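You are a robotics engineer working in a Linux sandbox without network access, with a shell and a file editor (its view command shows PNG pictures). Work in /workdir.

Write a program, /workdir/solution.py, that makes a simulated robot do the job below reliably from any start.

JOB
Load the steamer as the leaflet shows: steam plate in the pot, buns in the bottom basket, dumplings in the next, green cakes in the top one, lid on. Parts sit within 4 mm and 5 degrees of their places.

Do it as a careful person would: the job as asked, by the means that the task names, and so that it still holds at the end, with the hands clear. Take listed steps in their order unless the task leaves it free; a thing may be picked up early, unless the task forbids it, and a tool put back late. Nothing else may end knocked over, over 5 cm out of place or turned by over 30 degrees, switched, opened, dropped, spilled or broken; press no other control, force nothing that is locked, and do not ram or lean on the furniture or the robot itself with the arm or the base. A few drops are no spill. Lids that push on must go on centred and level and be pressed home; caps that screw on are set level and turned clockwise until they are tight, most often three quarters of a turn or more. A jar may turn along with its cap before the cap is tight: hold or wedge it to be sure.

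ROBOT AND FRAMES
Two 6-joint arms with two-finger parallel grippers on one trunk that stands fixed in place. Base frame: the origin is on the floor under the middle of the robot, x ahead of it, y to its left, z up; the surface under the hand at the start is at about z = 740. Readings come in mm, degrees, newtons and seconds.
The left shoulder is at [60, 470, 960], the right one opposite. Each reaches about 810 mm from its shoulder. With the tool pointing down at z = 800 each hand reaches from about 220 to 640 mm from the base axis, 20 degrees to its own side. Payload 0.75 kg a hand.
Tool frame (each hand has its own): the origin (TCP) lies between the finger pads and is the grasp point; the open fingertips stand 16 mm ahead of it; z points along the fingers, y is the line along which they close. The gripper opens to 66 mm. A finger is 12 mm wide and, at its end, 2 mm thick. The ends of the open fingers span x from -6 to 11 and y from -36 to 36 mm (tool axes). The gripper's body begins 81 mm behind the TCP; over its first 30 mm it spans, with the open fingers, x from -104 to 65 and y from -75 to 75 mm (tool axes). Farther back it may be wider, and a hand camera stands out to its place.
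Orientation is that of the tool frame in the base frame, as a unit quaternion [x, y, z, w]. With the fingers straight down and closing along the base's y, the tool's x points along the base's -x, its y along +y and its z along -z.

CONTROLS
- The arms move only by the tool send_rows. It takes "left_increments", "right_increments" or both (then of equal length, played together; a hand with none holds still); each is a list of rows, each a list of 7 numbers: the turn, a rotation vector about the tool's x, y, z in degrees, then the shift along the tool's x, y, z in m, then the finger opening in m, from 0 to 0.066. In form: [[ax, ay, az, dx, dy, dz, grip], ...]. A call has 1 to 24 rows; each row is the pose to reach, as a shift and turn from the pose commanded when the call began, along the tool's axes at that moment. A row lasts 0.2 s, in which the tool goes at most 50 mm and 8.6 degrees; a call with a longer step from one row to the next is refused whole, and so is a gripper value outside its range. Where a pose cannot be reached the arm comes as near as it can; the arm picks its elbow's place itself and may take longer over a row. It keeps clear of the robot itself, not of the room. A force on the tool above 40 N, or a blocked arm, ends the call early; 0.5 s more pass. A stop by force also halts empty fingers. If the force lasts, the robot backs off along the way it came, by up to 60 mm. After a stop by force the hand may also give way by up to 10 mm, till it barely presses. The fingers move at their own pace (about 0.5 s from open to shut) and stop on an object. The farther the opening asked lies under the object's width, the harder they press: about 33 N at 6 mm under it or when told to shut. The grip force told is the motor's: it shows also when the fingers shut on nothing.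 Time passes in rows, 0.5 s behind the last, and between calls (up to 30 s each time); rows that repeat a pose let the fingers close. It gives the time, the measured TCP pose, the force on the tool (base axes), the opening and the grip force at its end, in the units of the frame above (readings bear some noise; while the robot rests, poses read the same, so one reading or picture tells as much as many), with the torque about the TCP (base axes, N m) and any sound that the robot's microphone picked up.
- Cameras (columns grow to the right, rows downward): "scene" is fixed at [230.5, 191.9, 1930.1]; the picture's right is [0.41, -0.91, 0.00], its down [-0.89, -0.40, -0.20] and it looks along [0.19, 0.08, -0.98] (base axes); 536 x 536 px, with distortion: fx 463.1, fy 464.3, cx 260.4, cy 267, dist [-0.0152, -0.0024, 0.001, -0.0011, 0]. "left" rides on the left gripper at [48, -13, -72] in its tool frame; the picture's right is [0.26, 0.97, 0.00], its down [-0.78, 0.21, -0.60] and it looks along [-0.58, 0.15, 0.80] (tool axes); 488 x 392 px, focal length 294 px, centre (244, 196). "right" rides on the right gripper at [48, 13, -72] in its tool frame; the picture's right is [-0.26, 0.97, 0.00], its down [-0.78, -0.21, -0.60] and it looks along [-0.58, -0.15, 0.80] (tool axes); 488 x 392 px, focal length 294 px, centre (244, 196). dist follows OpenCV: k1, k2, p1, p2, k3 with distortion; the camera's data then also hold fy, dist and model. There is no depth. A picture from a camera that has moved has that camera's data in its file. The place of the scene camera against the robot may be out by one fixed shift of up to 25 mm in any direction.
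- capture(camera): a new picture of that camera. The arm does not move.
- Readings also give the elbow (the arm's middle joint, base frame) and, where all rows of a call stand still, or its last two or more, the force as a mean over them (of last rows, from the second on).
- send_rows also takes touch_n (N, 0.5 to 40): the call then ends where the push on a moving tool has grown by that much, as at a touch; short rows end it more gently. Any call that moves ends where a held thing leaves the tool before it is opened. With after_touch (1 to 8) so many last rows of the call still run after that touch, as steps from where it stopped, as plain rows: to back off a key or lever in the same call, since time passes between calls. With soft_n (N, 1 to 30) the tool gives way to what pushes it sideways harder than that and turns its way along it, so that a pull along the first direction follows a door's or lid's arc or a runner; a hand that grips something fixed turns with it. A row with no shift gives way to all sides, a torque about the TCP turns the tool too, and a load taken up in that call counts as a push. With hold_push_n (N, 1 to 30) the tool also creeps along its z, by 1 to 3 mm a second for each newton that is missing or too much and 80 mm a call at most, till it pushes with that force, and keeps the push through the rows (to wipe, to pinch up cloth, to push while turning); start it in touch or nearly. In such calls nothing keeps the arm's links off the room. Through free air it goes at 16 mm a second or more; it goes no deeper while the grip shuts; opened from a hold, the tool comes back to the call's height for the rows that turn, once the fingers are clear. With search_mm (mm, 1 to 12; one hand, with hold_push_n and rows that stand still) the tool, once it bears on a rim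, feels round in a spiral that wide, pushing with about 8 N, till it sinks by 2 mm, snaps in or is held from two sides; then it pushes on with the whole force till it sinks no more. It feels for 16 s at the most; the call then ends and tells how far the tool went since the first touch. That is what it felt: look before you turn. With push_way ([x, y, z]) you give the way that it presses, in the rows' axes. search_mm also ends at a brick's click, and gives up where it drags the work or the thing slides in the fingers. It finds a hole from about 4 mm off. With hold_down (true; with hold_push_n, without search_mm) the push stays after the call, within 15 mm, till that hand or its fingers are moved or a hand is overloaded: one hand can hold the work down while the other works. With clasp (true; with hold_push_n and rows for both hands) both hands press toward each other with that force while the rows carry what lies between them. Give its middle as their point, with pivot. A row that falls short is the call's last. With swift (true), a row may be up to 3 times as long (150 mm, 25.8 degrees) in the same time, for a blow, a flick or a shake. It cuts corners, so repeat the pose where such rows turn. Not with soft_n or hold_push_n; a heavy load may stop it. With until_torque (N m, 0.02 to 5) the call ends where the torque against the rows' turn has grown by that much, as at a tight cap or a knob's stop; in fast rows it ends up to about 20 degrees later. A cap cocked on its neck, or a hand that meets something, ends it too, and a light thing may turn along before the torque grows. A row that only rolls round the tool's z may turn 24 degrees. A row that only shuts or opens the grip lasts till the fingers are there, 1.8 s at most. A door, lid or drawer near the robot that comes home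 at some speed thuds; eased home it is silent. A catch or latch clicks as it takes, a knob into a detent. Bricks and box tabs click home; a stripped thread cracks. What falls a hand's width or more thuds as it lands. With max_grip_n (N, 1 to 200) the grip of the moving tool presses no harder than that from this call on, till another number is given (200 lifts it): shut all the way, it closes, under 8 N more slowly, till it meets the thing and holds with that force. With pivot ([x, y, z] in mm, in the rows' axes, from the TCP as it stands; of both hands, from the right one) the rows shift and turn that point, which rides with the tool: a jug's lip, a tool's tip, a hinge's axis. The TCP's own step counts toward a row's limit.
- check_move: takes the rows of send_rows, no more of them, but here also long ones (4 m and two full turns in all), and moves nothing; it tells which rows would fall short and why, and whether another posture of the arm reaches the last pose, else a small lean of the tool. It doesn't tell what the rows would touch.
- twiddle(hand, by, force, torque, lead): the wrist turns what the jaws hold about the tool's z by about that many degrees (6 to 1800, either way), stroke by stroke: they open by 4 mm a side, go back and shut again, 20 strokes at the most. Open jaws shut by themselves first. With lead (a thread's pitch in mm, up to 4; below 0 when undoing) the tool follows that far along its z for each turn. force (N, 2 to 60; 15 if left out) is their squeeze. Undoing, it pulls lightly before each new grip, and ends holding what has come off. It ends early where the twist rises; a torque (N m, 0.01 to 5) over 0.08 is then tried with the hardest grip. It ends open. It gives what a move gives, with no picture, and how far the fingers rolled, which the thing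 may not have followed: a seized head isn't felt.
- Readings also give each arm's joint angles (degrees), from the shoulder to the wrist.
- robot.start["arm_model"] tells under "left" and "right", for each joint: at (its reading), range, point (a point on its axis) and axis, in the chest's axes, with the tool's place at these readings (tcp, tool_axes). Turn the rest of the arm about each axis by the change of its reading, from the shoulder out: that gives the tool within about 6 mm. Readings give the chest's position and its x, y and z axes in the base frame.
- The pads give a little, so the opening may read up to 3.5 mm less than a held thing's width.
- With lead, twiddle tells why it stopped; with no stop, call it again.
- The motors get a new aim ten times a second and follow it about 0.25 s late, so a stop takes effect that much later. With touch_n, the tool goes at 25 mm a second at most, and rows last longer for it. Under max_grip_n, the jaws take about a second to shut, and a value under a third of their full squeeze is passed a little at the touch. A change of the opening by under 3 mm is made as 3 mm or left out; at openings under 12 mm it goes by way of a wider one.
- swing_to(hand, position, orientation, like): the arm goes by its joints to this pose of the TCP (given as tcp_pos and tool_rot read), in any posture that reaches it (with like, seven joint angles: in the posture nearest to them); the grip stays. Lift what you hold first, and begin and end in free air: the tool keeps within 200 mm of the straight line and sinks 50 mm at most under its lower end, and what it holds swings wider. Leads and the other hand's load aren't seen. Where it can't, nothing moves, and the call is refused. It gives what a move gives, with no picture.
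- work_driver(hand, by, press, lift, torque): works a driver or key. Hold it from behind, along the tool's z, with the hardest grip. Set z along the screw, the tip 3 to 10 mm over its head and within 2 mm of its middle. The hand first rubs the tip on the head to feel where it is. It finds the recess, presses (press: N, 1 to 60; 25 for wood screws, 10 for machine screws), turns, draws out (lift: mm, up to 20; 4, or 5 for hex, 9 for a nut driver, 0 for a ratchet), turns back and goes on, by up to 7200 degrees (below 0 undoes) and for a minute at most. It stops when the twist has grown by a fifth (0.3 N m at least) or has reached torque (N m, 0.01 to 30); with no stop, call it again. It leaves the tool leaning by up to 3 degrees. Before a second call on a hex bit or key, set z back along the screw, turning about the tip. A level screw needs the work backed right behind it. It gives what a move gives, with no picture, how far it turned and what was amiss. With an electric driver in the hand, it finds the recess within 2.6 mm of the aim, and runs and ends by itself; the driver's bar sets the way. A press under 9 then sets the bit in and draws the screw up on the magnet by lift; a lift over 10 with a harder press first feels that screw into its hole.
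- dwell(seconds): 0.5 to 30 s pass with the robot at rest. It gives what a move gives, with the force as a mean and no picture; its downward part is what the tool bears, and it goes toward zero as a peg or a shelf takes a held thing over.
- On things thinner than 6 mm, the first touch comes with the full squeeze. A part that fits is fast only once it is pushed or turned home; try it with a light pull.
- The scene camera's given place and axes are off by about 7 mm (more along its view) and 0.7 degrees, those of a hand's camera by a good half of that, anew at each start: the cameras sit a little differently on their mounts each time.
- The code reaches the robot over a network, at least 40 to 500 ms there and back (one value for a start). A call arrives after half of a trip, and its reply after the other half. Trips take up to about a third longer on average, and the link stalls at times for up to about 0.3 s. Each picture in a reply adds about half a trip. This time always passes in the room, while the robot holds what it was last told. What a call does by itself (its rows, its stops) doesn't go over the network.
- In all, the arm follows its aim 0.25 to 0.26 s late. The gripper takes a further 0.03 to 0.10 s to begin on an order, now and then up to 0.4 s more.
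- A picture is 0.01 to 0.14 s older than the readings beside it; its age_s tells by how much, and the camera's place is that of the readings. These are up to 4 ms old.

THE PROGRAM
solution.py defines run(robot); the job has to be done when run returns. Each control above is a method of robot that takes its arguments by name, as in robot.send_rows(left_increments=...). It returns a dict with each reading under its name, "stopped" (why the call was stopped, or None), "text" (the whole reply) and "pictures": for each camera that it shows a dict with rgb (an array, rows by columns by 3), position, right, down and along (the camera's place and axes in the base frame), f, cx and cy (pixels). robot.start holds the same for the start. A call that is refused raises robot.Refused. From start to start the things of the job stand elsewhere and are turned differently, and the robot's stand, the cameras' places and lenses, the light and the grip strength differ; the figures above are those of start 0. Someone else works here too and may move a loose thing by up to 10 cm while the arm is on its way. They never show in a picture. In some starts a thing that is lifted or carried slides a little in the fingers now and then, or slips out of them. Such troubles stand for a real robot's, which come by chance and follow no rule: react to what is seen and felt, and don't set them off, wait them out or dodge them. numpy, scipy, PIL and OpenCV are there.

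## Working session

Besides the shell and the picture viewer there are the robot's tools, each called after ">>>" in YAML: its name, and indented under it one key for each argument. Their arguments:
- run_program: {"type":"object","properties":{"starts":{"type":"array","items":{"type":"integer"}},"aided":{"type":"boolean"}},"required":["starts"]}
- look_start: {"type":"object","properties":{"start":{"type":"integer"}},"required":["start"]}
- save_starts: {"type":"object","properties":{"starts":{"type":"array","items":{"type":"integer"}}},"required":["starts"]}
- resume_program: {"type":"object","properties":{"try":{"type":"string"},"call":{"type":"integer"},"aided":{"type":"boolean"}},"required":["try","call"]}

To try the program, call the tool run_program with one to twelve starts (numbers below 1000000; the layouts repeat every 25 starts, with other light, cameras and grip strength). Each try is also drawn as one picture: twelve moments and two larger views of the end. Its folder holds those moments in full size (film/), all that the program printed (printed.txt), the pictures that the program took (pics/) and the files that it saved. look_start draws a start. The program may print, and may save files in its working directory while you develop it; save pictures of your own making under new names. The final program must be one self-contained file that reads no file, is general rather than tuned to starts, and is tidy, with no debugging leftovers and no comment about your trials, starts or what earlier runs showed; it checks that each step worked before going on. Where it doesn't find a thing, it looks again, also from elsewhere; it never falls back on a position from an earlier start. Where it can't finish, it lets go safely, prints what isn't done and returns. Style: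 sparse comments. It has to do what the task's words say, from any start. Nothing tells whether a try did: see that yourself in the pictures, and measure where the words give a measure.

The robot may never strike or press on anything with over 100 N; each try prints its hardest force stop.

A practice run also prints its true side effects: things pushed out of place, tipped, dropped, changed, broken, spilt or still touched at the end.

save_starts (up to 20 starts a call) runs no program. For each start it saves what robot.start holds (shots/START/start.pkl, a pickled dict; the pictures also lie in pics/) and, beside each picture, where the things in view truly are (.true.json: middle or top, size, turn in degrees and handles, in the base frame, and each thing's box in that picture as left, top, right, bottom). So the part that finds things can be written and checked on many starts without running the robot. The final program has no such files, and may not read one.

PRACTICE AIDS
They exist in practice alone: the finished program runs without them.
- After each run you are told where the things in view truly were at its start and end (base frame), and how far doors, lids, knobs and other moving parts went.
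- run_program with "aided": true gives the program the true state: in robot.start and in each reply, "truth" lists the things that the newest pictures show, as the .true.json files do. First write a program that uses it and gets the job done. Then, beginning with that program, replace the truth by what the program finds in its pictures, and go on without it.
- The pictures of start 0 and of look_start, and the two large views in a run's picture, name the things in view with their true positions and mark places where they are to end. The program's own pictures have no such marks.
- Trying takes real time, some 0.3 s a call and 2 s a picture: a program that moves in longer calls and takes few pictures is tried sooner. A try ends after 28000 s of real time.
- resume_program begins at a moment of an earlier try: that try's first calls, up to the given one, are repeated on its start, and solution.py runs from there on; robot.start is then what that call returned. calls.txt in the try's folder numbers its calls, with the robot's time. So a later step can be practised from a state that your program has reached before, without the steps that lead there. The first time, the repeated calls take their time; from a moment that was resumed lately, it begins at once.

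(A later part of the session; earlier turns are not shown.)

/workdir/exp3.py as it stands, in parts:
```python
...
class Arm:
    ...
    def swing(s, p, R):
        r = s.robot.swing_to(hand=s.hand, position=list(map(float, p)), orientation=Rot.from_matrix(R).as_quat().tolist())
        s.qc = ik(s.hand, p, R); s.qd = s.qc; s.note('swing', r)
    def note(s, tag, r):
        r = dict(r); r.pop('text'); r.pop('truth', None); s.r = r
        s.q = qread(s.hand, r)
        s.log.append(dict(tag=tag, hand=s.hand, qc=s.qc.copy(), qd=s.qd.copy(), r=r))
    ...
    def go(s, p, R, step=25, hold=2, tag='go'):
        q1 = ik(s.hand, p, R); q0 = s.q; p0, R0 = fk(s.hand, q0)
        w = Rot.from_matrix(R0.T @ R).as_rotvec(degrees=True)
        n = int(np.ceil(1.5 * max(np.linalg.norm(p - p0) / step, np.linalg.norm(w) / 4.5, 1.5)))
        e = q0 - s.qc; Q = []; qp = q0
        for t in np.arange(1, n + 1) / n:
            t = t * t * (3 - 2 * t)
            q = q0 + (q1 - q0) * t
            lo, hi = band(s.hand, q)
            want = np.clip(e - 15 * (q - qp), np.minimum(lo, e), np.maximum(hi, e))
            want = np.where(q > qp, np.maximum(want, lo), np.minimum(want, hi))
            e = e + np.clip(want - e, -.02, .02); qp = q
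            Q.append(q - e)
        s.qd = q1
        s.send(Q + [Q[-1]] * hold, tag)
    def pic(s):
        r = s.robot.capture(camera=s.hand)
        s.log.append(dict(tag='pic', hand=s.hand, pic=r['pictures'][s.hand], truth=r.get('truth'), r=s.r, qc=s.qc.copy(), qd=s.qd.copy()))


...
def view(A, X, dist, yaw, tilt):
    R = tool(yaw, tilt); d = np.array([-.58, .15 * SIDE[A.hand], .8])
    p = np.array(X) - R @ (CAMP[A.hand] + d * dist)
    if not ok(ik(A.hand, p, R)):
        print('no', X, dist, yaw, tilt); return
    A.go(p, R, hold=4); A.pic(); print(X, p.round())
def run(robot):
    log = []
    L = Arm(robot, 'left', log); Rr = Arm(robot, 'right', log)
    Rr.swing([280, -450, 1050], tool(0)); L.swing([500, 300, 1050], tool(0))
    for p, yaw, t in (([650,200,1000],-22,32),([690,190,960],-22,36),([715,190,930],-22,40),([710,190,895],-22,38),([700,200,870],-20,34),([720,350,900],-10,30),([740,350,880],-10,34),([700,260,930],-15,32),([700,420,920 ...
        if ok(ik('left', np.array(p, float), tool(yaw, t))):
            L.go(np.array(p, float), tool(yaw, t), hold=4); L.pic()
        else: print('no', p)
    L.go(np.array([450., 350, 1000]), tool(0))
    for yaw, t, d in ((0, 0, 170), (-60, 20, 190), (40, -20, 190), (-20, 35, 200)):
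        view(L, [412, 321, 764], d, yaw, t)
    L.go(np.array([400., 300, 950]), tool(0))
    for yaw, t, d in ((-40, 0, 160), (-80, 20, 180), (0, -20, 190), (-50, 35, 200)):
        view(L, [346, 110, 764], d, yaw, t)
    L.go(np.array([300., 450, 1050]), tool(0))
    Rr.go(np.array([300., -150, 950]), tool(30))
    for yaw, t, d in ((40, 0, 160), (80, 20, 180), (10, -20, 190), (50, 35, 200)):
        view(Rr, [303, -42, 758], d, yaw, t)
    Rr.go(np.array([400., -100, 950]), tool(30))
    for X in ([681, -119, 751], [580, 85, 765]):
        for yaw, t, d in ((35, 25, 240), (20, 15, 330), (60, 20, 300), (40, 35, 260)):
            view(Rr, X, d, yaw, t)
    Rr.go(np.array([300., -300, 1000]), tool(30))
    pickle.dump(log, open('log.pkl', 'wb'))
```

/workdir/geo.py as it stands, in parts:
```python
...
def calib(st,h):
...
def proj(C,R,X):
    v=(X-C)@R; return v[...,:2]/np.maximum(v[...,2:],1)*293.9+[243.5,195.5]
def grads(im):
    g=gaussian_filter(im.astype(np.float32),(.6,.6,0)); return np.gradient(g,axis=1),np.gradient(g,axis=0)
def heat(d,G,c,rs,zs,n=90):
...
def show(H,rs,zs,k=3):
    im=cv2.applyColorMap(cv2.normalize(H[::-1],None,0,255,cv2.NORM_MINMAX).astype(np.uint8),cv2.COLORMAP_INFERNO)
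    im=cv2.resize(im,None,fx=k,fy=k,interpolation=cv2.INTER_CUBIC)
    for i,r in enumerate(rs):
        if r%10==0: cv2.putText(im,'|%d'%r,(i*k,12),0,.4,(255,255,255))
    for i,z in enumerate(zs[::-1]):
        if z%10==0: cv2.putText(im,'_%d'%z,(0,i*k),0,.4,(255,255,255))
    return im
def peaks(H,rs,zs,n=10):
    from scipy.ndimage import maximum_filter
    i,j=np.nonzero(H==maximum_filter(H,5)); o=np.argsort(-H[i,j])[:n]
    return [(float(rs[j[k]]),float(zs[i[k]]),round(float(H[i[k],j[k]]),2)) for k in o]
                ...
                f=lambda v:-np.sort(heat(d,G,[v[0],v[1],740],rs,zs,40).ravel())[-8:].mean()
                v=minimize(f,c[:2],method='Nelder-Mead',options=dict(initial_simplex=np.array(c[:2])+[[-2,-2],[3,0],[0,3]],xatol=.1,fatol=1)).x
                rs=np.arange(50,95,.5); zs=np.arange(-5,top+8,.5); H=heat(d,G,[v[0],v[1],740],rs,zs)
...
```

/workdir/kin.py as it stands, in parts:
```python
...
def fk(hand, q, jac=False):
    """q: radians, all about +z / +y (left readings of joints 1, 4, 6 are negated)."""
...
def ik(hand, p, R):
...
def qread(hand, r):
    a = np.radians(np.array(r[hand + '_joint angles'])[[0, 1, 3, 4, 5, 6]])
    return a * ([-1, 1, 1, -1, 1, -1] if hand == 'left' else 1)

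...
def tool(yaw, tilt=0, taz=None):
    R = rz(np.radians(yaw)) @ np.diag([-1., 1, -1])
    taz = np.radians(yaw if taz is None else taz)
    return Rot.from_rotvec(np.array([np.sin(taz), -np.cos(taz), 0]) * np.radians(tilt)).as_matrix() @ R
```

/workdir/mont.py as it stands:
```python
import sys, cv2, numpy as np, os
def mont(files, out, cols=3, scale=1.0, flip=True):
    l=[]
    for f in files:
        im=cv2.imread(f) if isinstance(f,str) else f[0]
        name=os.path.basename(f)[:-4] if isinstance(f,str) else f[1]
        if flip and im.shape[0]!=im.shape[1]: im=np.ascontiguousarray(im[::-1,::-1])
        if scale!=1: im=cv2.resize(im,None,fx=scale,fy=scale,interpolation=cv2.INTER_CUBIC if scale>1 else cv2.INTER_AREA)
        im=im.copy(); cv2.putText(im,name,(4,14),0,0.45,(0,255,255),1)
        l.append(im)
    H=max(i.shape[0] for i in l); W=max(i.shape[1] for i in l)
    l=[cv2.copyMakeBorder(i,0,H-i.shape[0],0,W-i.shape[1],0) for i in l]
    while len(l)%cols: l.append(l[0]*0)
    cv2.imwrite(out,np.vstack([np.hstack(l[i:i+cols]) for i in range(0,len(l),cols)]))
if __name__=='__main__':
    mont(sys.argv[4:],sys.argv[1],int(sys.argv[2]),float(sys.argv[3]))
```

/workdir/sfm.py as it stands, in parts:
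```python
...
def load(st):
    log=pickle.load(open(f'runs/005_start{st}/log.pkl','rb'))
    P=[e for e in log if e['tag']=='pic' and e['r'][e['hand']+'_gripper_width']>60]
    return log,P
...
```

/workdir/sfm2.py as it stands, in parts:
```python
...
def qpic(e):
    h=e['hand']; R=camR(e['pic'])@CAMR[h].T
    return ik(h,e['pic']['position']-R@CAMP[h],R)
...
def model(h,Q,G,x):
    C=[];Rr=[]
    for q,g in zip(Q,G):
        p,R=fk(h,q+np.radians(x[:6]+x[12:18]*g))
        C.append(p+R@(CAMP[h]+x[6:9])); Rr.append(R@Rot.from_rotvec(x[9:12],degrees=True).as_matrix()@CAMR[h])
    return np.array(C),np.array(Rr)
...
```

View /workdir/tmp/a.png

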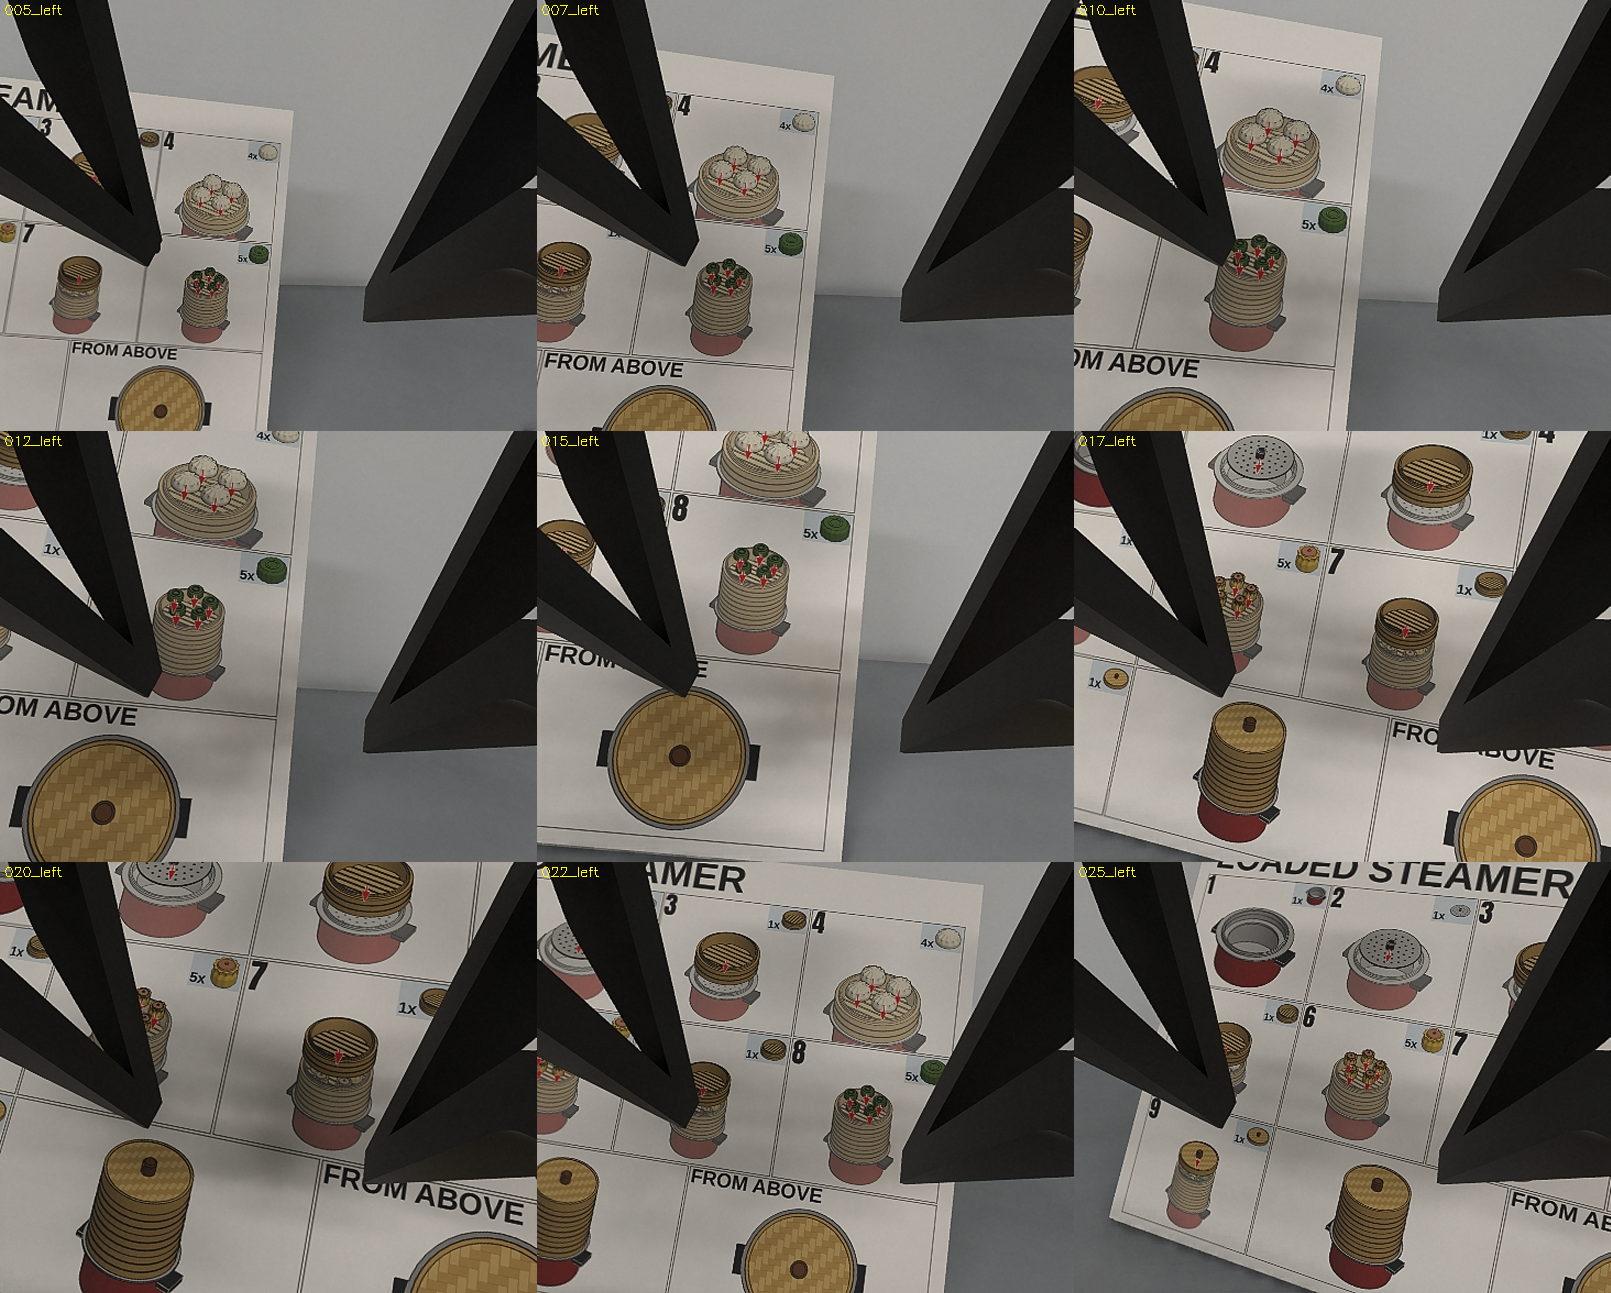

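View /workdir/tmp/b.png

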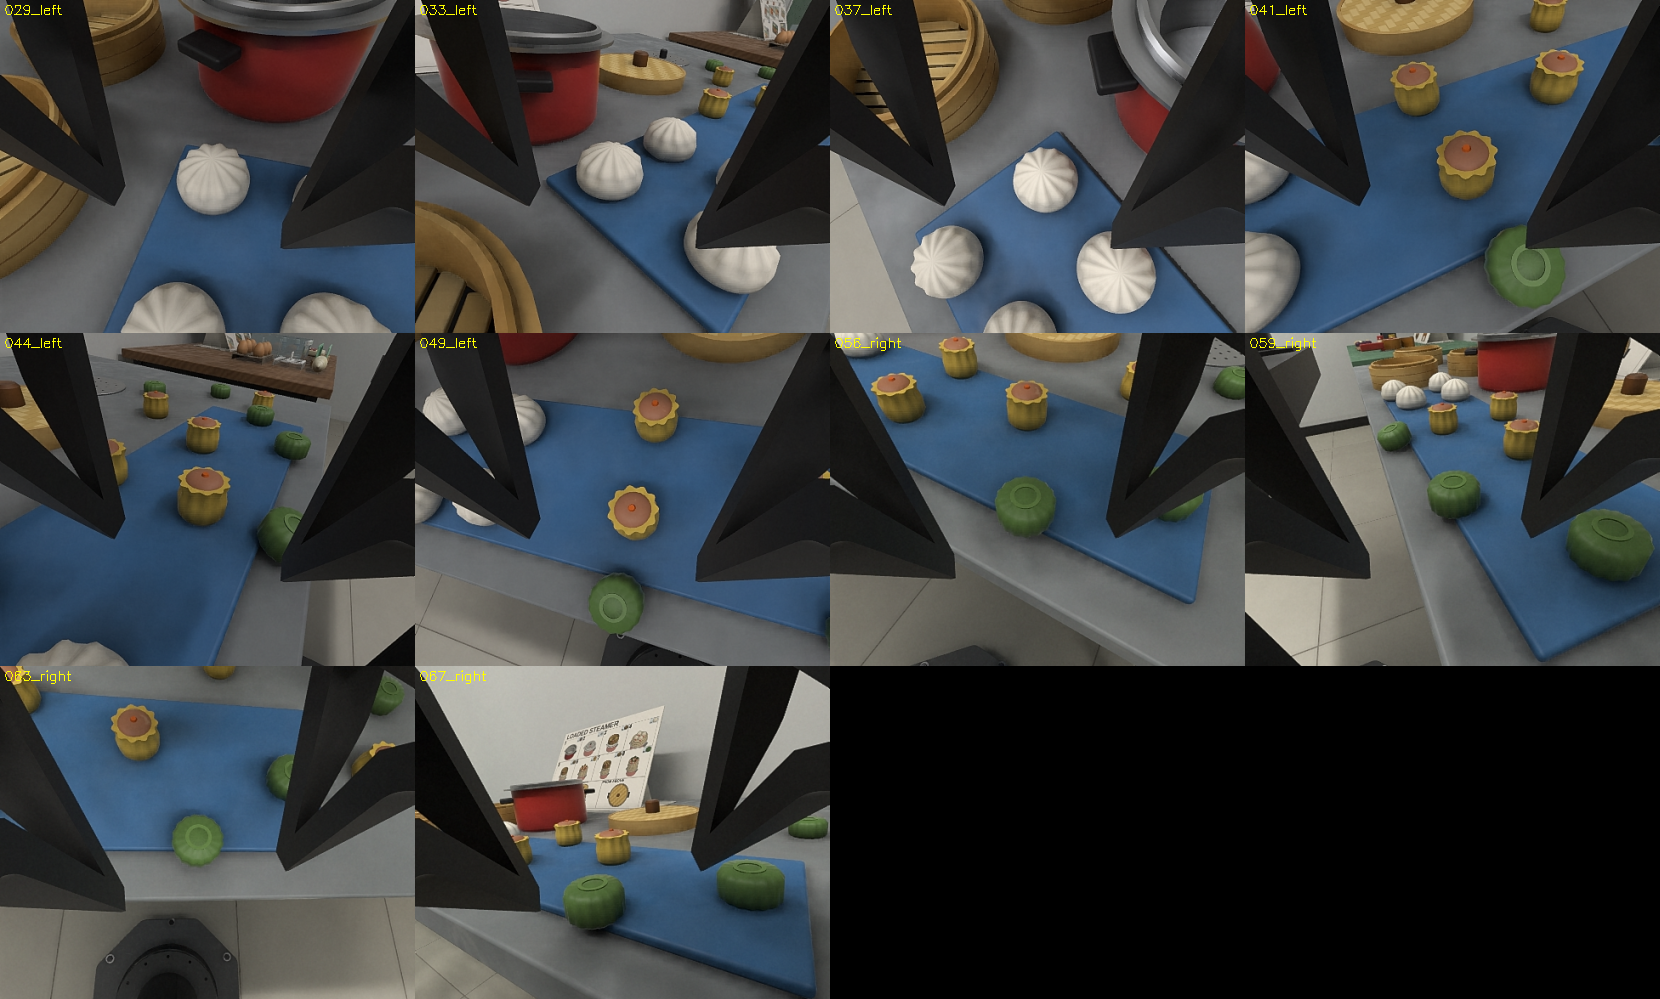

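```bash
cd /workdir; cat > t6.py <<'EOF'
from geo import *
import json,glob
def loadpic(f,x=None):
    c=json.load(open(f[:-4]+'.json')); c['position']=np.array(c['position']); h='left' if 'left' in f else 'right'
    q=qpic(dict(hand=h,pic=c)); C,R=model(h,[q],[np.zeros(6)],x)
    return cv2.imread(f),C[0],R[0]
if __name__=='__main__':
  x=calib(0,'left')['x']
  F=sorted(glob.glob('runs/006_start0/pics/*left.png'))[1:10]+['runs/003_start0/pics/%03d_left.png'%i for i in (10,16,18)]
  V=[loadpic(f,x) for f in F]; mask=calib(0,'left')['mask']
  sift=cv2.SIFT_create(enable_precise_upscale=True); KD=[sift.detectAndCompute(v[0],mask) for v in V]; X=[]
  for i,j in ((0,3),(1,4),(5,7),(6,8),(2,7),(5,8)):
    m=[a for a,b in cv2.BFMatcher().knnMatch(KD[i][1],KD[j][1],k=2) if a.distance<.7*b.distance]
    a=np.array([KD[i][0][k.queryIdx].pt for k in m]); b=np.array([KD[j][0][k.trainIdx].pt for k in m])
    di=np.c_[(a-[243.5,195.5])/293.9,np.ones(len(a))]@V[i][2].T; dj=np.c_[(b-[243.5,195.5])/293.9,np.ones(len(a))]@V[j][2].T
    for u,v in zip(di,dj):
        t,res,_,_=np.linalg.lstsq(np.c_[u,-v],V[j][1]-V[i][1],rcond=None)
        if res[0]<1: X.append(V[i][1]+u*t[0])
  X=np.array(X)
  for k in range(5):
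    c=X.mean(0); n=np.linalg.svd(X-c)[2][2]; d=(X-c)@n; X=X[abs(d)<2.5*d.std()]
  n*=np.sign(n[2]); print(len(X),c,n,d.std()); u=np.cross([0,0,1],n); u/=np.linalg.norm(u); v=np.cross(u,n)
  s=8; g=np.mgrid[-150:150:1/s,-230:230:1/s]; W=c+g[1][...,None]*u+g[0][...,None]*v
  def warp(k):
    p=proj(V[k][1],V[k][2],W).astype(np.float32); return cv2.remap(V[k][0],p[...,0],p[...,1],cv2.INTER_CUBIC)
  for k in (2,3,4,11,6): cv2.imwrite(f'tmp/w{k}.png',warp(k))
  cv2.imwrite('tmp/a.png',np.hstack([cv2.resize(warp(k),None,fx=.2,fy=.2,interpolation=cv2.INTER_AREA) for k in (3,11)]))
EOF
python3 t6.py
```

```text
209 [800.32 285.60 875.80] [ -0.86   0.08   0.50] 1.0824971234202003
```

View /workdir/tmp/a.png

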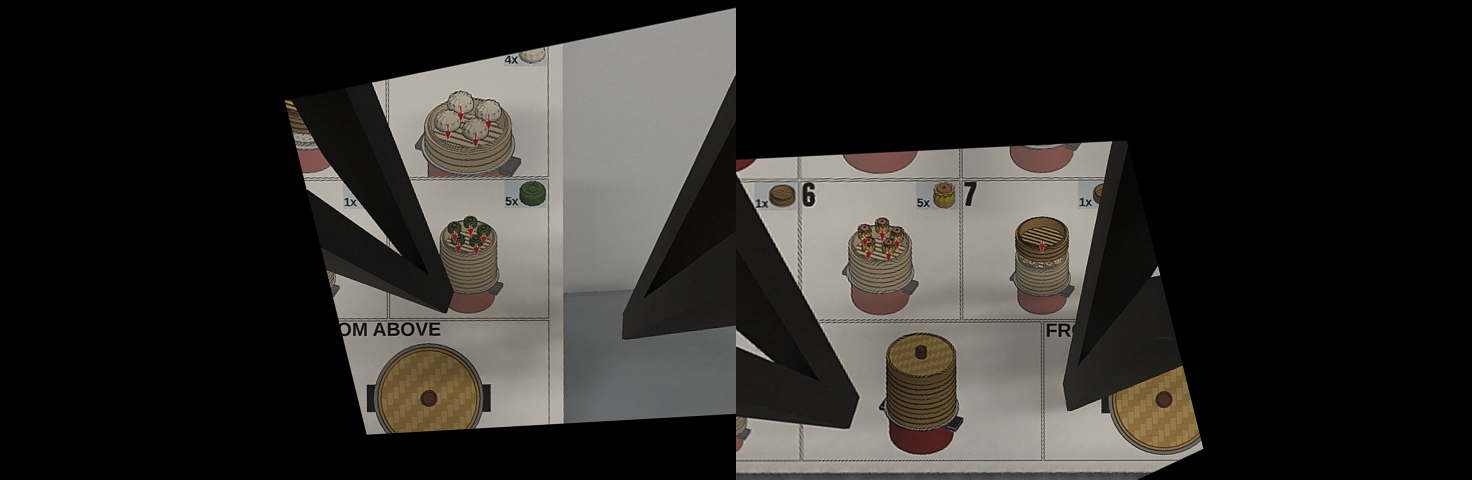

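```bash
cd /workdir; python3 - <<'EOF'
import cv2,numpy as np
a=cv2.imread('tmp/w3.png')[400:920,2030:2650]; b=cv2.imread('tmp/w4.png')[1060:1580,2100:2620]; c=cv2.imread('tmp/w11.png')[1060:1580,460:980]
im=np.hstack([a,b,c]); im=np.clip(im*1.4,0,255).astype(np.uint8)
for x in range(0,im.shape[1],100): cv2.putText(im,'|%d'%x,(x,12),0,.4,(255,0,0))
for y in range(100,im.shape[0],100): cv2.putText(im,'_%d'%y,(0,y),0,.4,(255,0,0))
cv2.imwrite('tmp/a.png',im)
EOF
```

```text
(no output)
```

View /workdir/tmp/a.png

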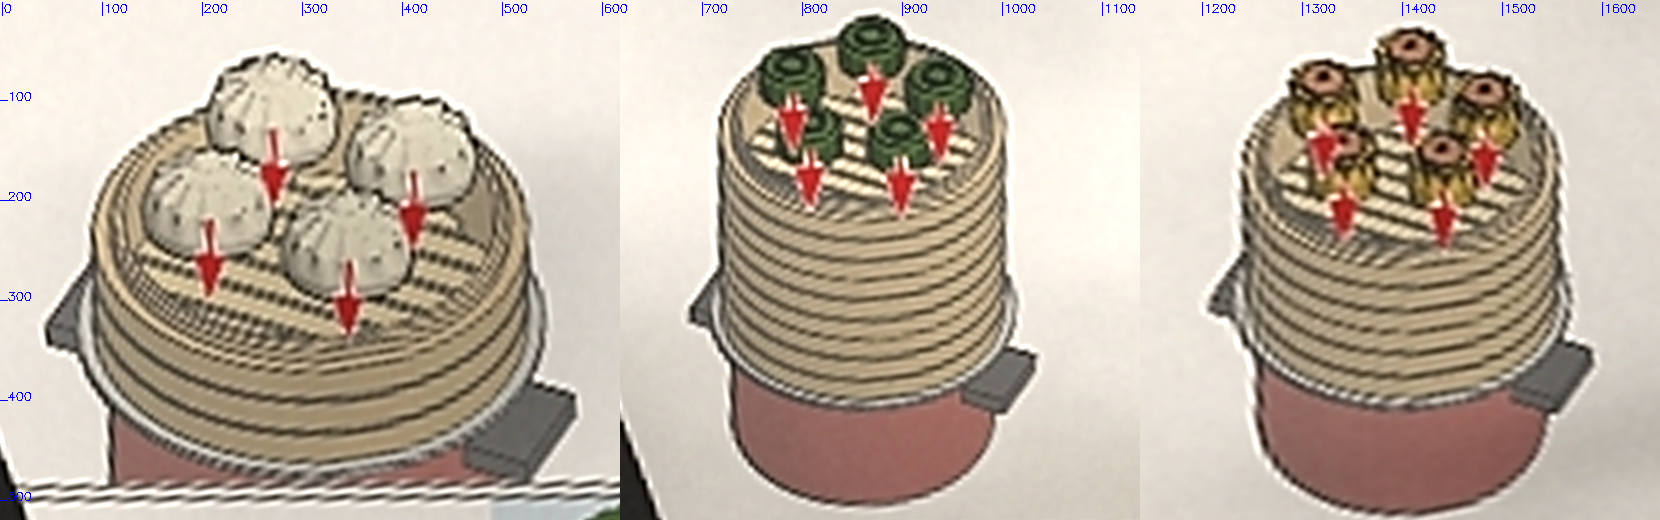

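```bash
cd /workdir; python3 - <<'EOF'
s=open('exp3.py').read()
s=s.replace("np.linalg.norm(w) / 4.5, 1.5)))","np.linalg.norm(w) / 3, 1.5)))")
s=s[:s.index('def run(robot)')]+'''
def run(robot):
    log = []
    L = Arm(robot, 'left', log); Rr = Arm(robot, 'right', log)
    Rr.swing([280, -450, 1050], tool(0)); L.swing([350, 140, 980], tool(-50))
    Rr.go(np.array([290., -150, 1000]), tool(60, 40))
    Rr.go(np.array([318., 0, 1020]), tool(75, 52), hold=4)
    for yaw in (-140, -110, -80, -50, -20, 10, 40, 70):
        L.go(np.array([350., 140, 980]), tool(yaw), hold=4)
        Rr.note('x', L.r); Rr.pic()
    L.go(np.array([350., 400, 1050]), tool(0))
    Rr.go(np.array([300., -150, 950]), tool(30))
    for X in ([681, -119, 751], [580, 85, 765]):
        for yaw, t, d in ((35, 25, 240), (20, 15, 330), (60, 20, 300), (40, 35, 260), (50, 28, 290)):
            view(Rr, X, d, yaw, t)
    Rr.go(np.array([300., -300, 1000]), tool(30))
    pickle.dump(log, open('log.pkl', 'wb'))
'''
open('exp4.py','w').write(s)
from kin import *
for p,R in (([290., -150, 1000], tool(60, 40)),([318., 0, 1020], tool(75, 52))): print(np.degrees(ik('right',np.array(p),R)))
EOF
cat kin.py exp4.py > solution.py
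```

```text
[ 51.54868336 -13.36922846 125.41871038  11.33377761  28.73135193
 -16.46178458]
[ 55.65524854   8.64131367 101.77849617  39.41949724  24.27236134
 -49.04125351]
```

>>> run_program:
  starts: [0]

```text
start 0: the program crashed; ended at 30 s after 8 calls; force stops 0; side effects: none; picture: runs/007_start0/film.png
truly, at the start (base frame, mm): steamer pot middle [565.0, 300.0, 788.0], turned -30.0 degrees; steam plate middle [681.0, -119.0, 751.0], turned 92.0 degrees; bamboo steamer basket middle [581.0, 515.0, 766.0], turned -94.0 degrees; frozen white bun middle [319.0, 315.0, 764.0], turned -166.0 degrees; frozen white bun middle [412.0, 321.0, 764.0], turned -53.0 degrees; frozen white bun middle [334.0, 242.0, 764.0], turned -16.0 degrees; frozen white bun middle [412.0, 242.0, 764.0], turned 21.0 degrees; bamboo steamer basket middle [479.0, 775.0, 766.0], turned -164.0 degrees; frozen yellow dumpling middle [501.0, -67.0, 756.0], turned -134.0 degrees; frozen yellow dumpling middle [432.0, 113.0, 764.0], turned -155.0 degrees; frozen yellow dumpling middle [346.0, 110.0, 764.0], turned 79.0 degrees; frozen yellow dumpling middle [378.0, -213.0, 756.0], turned -37.0 degrees; frozen yellow dumpling middle [393.0, 8.0, 764.0], turned -125.0 degrees; bamboo steamer basket middle [375.0, 495.0, 766.0], turned -40.0 degrees; frozen green rice cake middle [283.0, 108.0, 755.0], turned -98.0 degrees; frozen green rice cake middle [303.0, -42.0, 758.0], turned -26.0 degrees
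truly, at the end (base frame, mm): steamer pot middle [565.0, 300.0, 788.0], turned -30.0 degrees; steam plate middle [681.0, -119.0, 751.0], turned 92.0 degrees; bamboo steamer basket middle [581.0, 515.0, 766.0], turned -94.0 degrees; frozen white bun middle [319.0, 315.0, 764.0], turned -166.0 degrees; frozen white bun middle [412.0, 321.0, 764.0], turned -53.0 degrees; frozen white bun middle [334.0, 242.0, 764.0], turned -16.0 degrees; frozen white bun middle [412.0, 242.0, 764.0], turned 21.0 degrees; bamboo steamer basket middle [479.0, 775.0, 766.0], turned -164.0 degrees; frozen yellow dumpling middle [501.0, -67.0, 756.0], turned -134.0 degrees; frozen yellow dumpling middle [432.0, 113.0, 764.0], turned -155.0 degrees; frozen yellow dumpling middle [346.0, 110.0, 764.0], turned 79.0 degrees; frozen yellow dumpling middle [378.0, -213.0, 756.0], turned -37.0 degrees; frozen yellow dumpling middle [393.0, 8.0, 764.0], turned -125.0 degrees; bamboo steamer basket middle [375.0, 495.0, 766.0], turned -40.0 degrees; frozen green rice cake middle [283.0, 108.0, 755.0], turned -98.0 degrees; frozen green rice cake middle [303.0, -42.0, 758.0], turned -26.0 degrees
Traceback (most recent call last):
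  File "solution.py", line 125, in run
    Rr.note('x', L.r); Rr.pic()
    ~~~~~~~^^^^^^^^^^
  File "solution.py", line 78, in note
    r = dict(r); r.pop('text'); r.pop('truth', None); s.r = r
                 ~~~~~^^^^^^^^
KeyError: 'text'
```

```bash
cd /workdir; P=runs/007_start0/pics; python3 mont.py tmp/a.png 4 0.85 $(ls $P/*right.png | sed -n '2,20p')
```

```text
Traceback (most recent call last):
  File "/workdir/mont.py", line 16, in <module>
    mont(sys.argv[4:],sys.argv[1],int(sys.argv[2]),float(sys.argv[3]))
    ~~~~^^^^^^^^^^^^^^^^^^^^^^^^^^^^^^^^^^^^^^^^^^^^^^^^^^^^^^^^^^^^^^
  File "/workdir/mont.py", line 11, in mont
    H=max(i.shape[0] for i in l); W=max(i.shape[1] for i in l)
ValueError: max() iterable argument is empty
```

View /workdir/tmp/a.png

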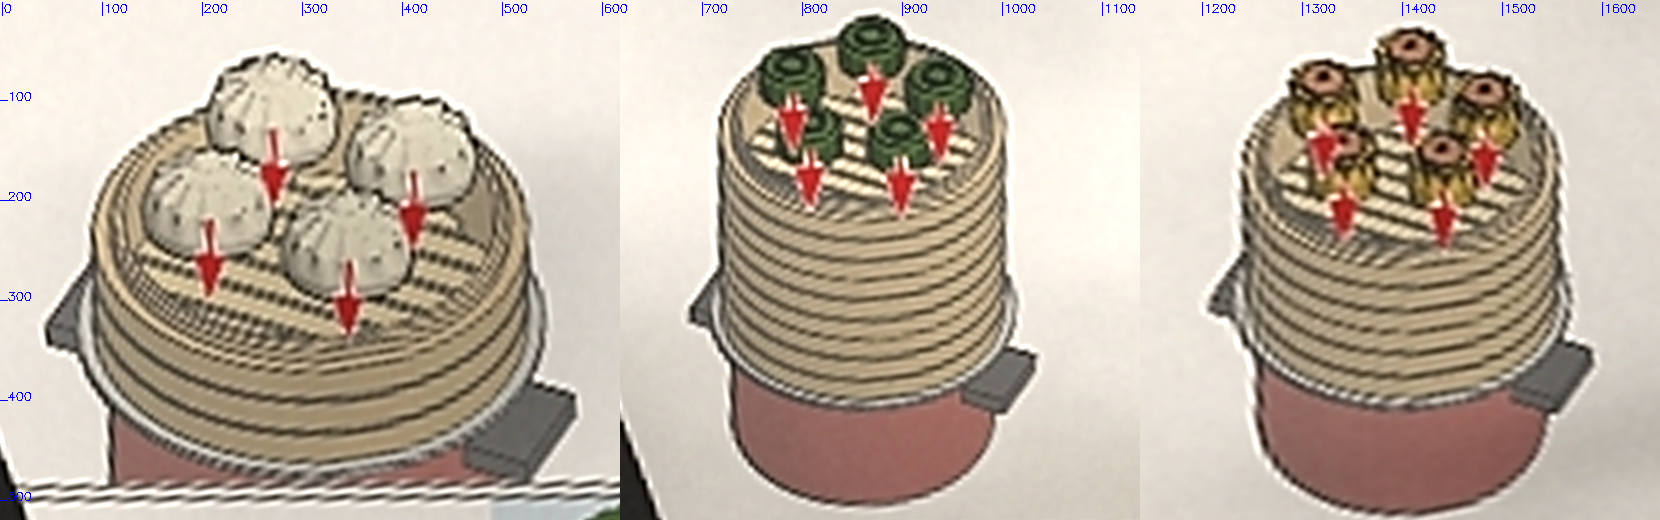

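```bash
cd /workdir; sed -i "s/r.pop('text');/r.pop('text', None);/" exp4.py; cat kin.py exp4.py > solution.py; rm tmp/a.png
```

```text
(no output)
```

>>> run_program:
  starts: [0]

```text
start 0: the program ran to its end; ended at 141 s after 50 calls; force stops 0; side effects: none; picture: runs/008_start0/film.png
truly, at the start (base frame, mm): steamer pot middle [565.0, 300.0, 788.0], turned -30.0 degrees; steam plate middle [681.0, -119.0, 751.0], turned 92.0 degrees; bamboo steamer basket middle [581.0, 515.0, 766.0], turned -94.0 degrees; frozen white bun middle [319.0, 315.0, 764.0], turned -166.0 degrees; frozen white bun middle [412.0, 321.0, 764.0], turned -53.0 degrees; frozen white bun middle [334.0, 242.0, 764.0], turned -16.0 degrees; frozen white bun middle [412.0, 242.0, 764.0], turned 21.0 degrees; bamboo steamer basket middle [479.0, 775.0, 766.0], turned -164.0 degrees; frozen yellow dumpling middle [501.0, -67.0, 756.0], turned -134.0 degrees; frozen yellow dumpling middle [432.0, 113.0, 764.0], turned -155.0 degrees; frozen yellow dumpling middle [346.0, 110.0, 764.0], turned 79.0 degrees; frozen yellow dumpling middle [378.0, -213.0, 756.0], turned -37.0 degrees; frozen yellow dumpling middle [393.0, 8.0, 764.0], turned -125.0 degrees; bamboo steamer basket middle [375.0, 495.0, 766.0], turned -40.0 degrees; frozen green rice cake middle [283.0, 108.0, 755.0], turned -98.0 degrees; frozen green rice cake middle [303.0, -42.0, 758.0], turned -26.0 degrees
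truly, at the end (base frame, mm): steamer pot middle [565.0, 300.0, 788.0], turned -30.0 degrees; steam plate middle [681.0, -119.0, 751.0], turned 92.0 degrees; bamboo steamer basket middle [581.0, 515.0, 766.0], turned -94.0 degrees; frozen white bun middle [319.0, 315.0, 764.0], turned -166.0 degrees; frozen white bun middle [412.0, 321.0, 764.0], turned -53.0 degrees; frozen white bun middle [334.0, 242.0, 764.0], turned -16.0 degrees; frozen white bun middle [412.0, 242.0, 764.0], turned 21.0 degrees; bamboo steamer basket middle [479.0, 775.0, 766.0], turned -164.0 degrees; frozen yellow dumpling middle [501.0, -67.0, 756.0], turned -134.0 degrees; frozen yellow dumpling middle [432.0, 113.0, 764.0], turned -155.0 degrees; frozen yellow dumpling middle [346.0, 110.0, 764.0], turned 79.0 degrees; frozen yellow dumpling middle [378.0, -213.0, 756.0], turned -37.0 degrees; frozen yellow dumpling middle [393.0, 8.0, 764.0], turned -125.0 degrees; bamboo steamer basket middle [375.0, 495.0, 766.0], turned -40.0 degrees; frozen green rice cake middle [283.0, 108.0, 755.0], turned -98.0 degrees; frozen green rice cake middle [303.0, -42.0, 758.0], turned -26.0 degrees
[681, -119, 751] [ 559. -177.  821.]
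[681, -119, 751] [ 492. -149.  899.]
[681, -119, 751] [ 566. -255.  866.]
[681, -119, 751] [ 540. -204.  803.]
[681, -119, 751] [ 541. -238.  836.]
[580, 85, 765] [458.  27. 835.]
[580, 85, 765] [391.  55. 913.]
[580, 85, 765] [465. -51. 880.]
[580, 85, 765] [439.   0. 817.]
[580, 85, 765] [440. -34. 850.]
```

```bash
cd /workdir; P=runs/008_start0/pics; python3 mont.py tmp/a.png 4 0.85 $(ls $P/*right.png | sed -n '2,17p')
```

```text
(no output)
```

View /workdir/tmp/a.png

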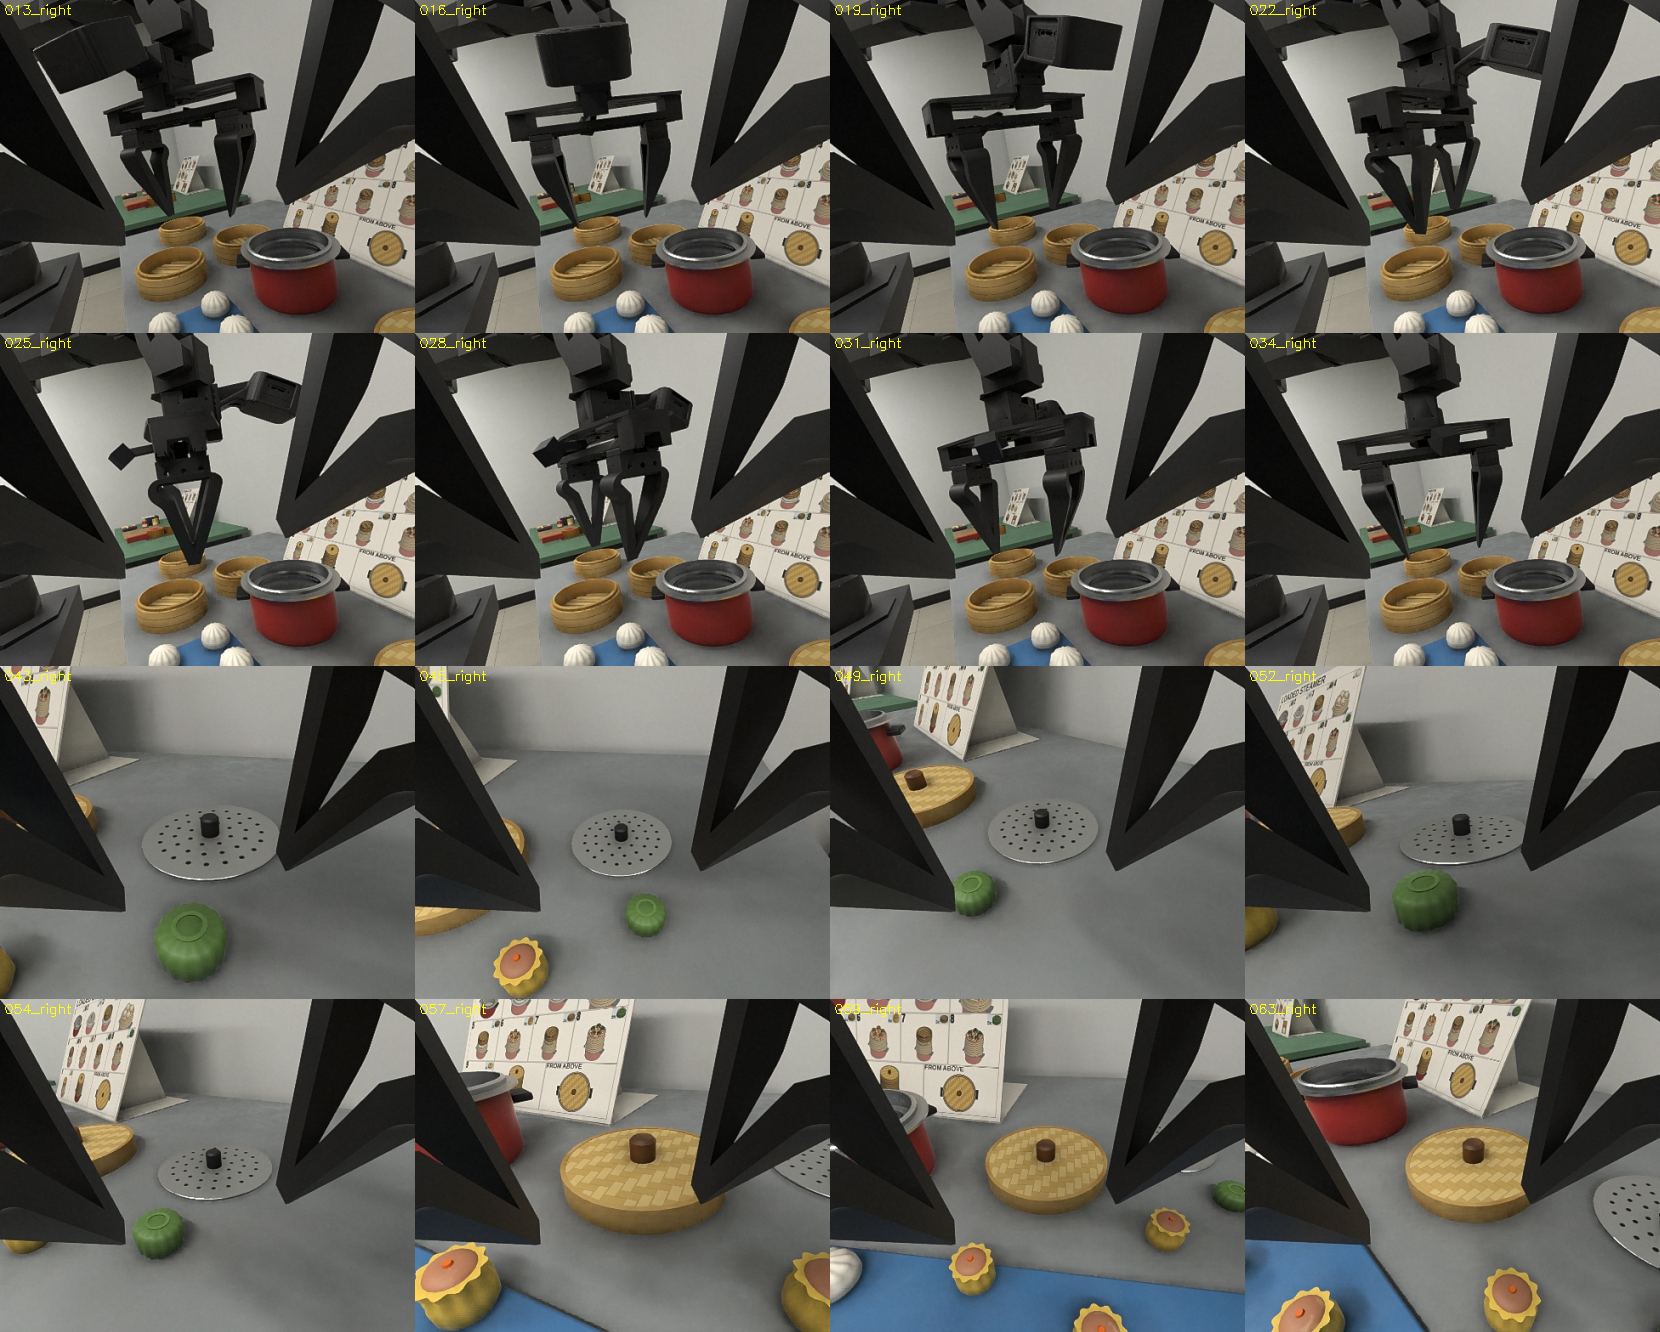

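```bash
cd /workdir; cat > t7.py <<'EOF'
from geo import *
log=pickle.load(open('runs/008_start0/log.pkl','rb')); P=[e for e in log if e['tag']=='pic']
xl=calib(0,'left')['x']; xr=calib(0,'right')['x']
out=[]
for k,ax,off in ((4,0,35),(7,1,0),(1,1,0)):
    e=P[k]; p,R=fk('left',qread('left',e['r'])+np.radians(xl[:6])); C,Rc=model('right',[qpic(e)],[np.zeros(6)],xr)
    Ct=R.T@(C[0]-p); print(Ct)
    s=2.6; g=np.mgrid[-170:30:1/s,-120:100:1/s]; X=np.zeros(g[0].shape+(3,)); X[...,2]=g[0]; X[...,ax]=g[1]; X[...,1-ax]=off*np.sign(Ct[1-ax])
    u=proj(C[0],Rc[0],X@R.T+p).astype(np.float32); im=cv2.remap(e['pic']['rgb'],u[...,0],u[...,1],cv2.INTER_CUBIC)
    im=(255*(im/255.)**.55).astype(np.uint8)
    for t in range(-120,100,20):
        cv2.line(im,(int((t+120)*s),0),(int((t+120)*s),999),(0,160,255)); cv2.putText(im,str(t),(int((t+120)*s),10),0,.35,(255,0,0))
    for t in range(-160,30,20):
        cv2.line(im,(0,int((t+170)*s)),(999,int((t+170)*s)),(0,160,255)); cv2.putText(im,str(t),(0,int((t+170)*s)),0,.35,(255,0,0))
    out.append(im[...,::-1])
cv2.imwrite('tmp/a.png',np.hstack(out))
d=dict(C=[],R=[],im=[],mask=calib(0,'right')['mask'])
for e in P[8:]:
    C,Rc=model('right',[qpic(e)],[np.zeros(6)],xr); d['C'].append(C[0]); d['R'].append(Rc[0]); d['im'].append(e['pic']['rgb'])
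G=[grads(i) for i in d['im']]; ims=[]
for nm,c,r0,z0 in (('plate',(681,-119),67,3),('lid',(565,95),82,26)):
    rs=np.arange(r0-3,r0+3,1.); zs=np.arange(z0-8,z0+12,1.)
    f=lambda v:-np.sort(heat(d,G,[v[0],v[1],740],rs,zs,40).ravel())[-4:].mean()
    v=min([(c[0]+a,c[1]+b) for a in range(-15,16,3) for b in range(-15,16,3)],key=f)
    v=minimize(f,v,method='Nelder-Mead',options=dict(initial_simplex=np.array(v)+[[-1,-1],[2,0],[0,2]],xatol=.1,fatol=1)).x
    rs=np.arange(2,90,.5); zs=np.arange(-8,56,.5); H=heat(d,G,[v[0],v[1],740],rs,zs); print(nm,v,peaks(H,rs,zs,12)); ims.append(show(H,rs,zs,4))
cv2.imwrite('tmp/b.png',np.hstack(ims))
EOF
python3 t7.py
```

```text
[ -7.83 -245.93 -57.72]
[244.97  -6.69 -57.56]
[-245.95   6.73 -62.77]
plate [676.86 -125.43] [(9.0, 25.0, 5.26), (9.0, 8.0, 4.85), (66.5, 7.0, 4.27), (2.0, 3.0, 4.07), (2.0, 30.0, 3.83), (2.5, 21.0, 3.32), (9.5, 14.5, 3.29), (9.5, 18.5, 3.21), (61.5, 1.5, 2.99), (47.5, 8.0, 2.83), (22.5, 8.5, 2.83), (37.0, 8.5, 2.81)]
lid [573.78 103.67] [(4.5, 53.5, 2.99), (2.0, 54.5, 2.98), (2.0, 51.5, 2.89), (35.0, 29.0, 2.77), (2.0, 26.5, 2.73), (4.5, 44.5, 2.65), (9.5, 51.0, 2.62), (4.5, 28.5, 2.61), (10.5, 46.5, 2.56), (8.5, 42.5, 2.56), (6.0, 29.5, 2.54), (11.0, 48.5, 2.54)]
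```

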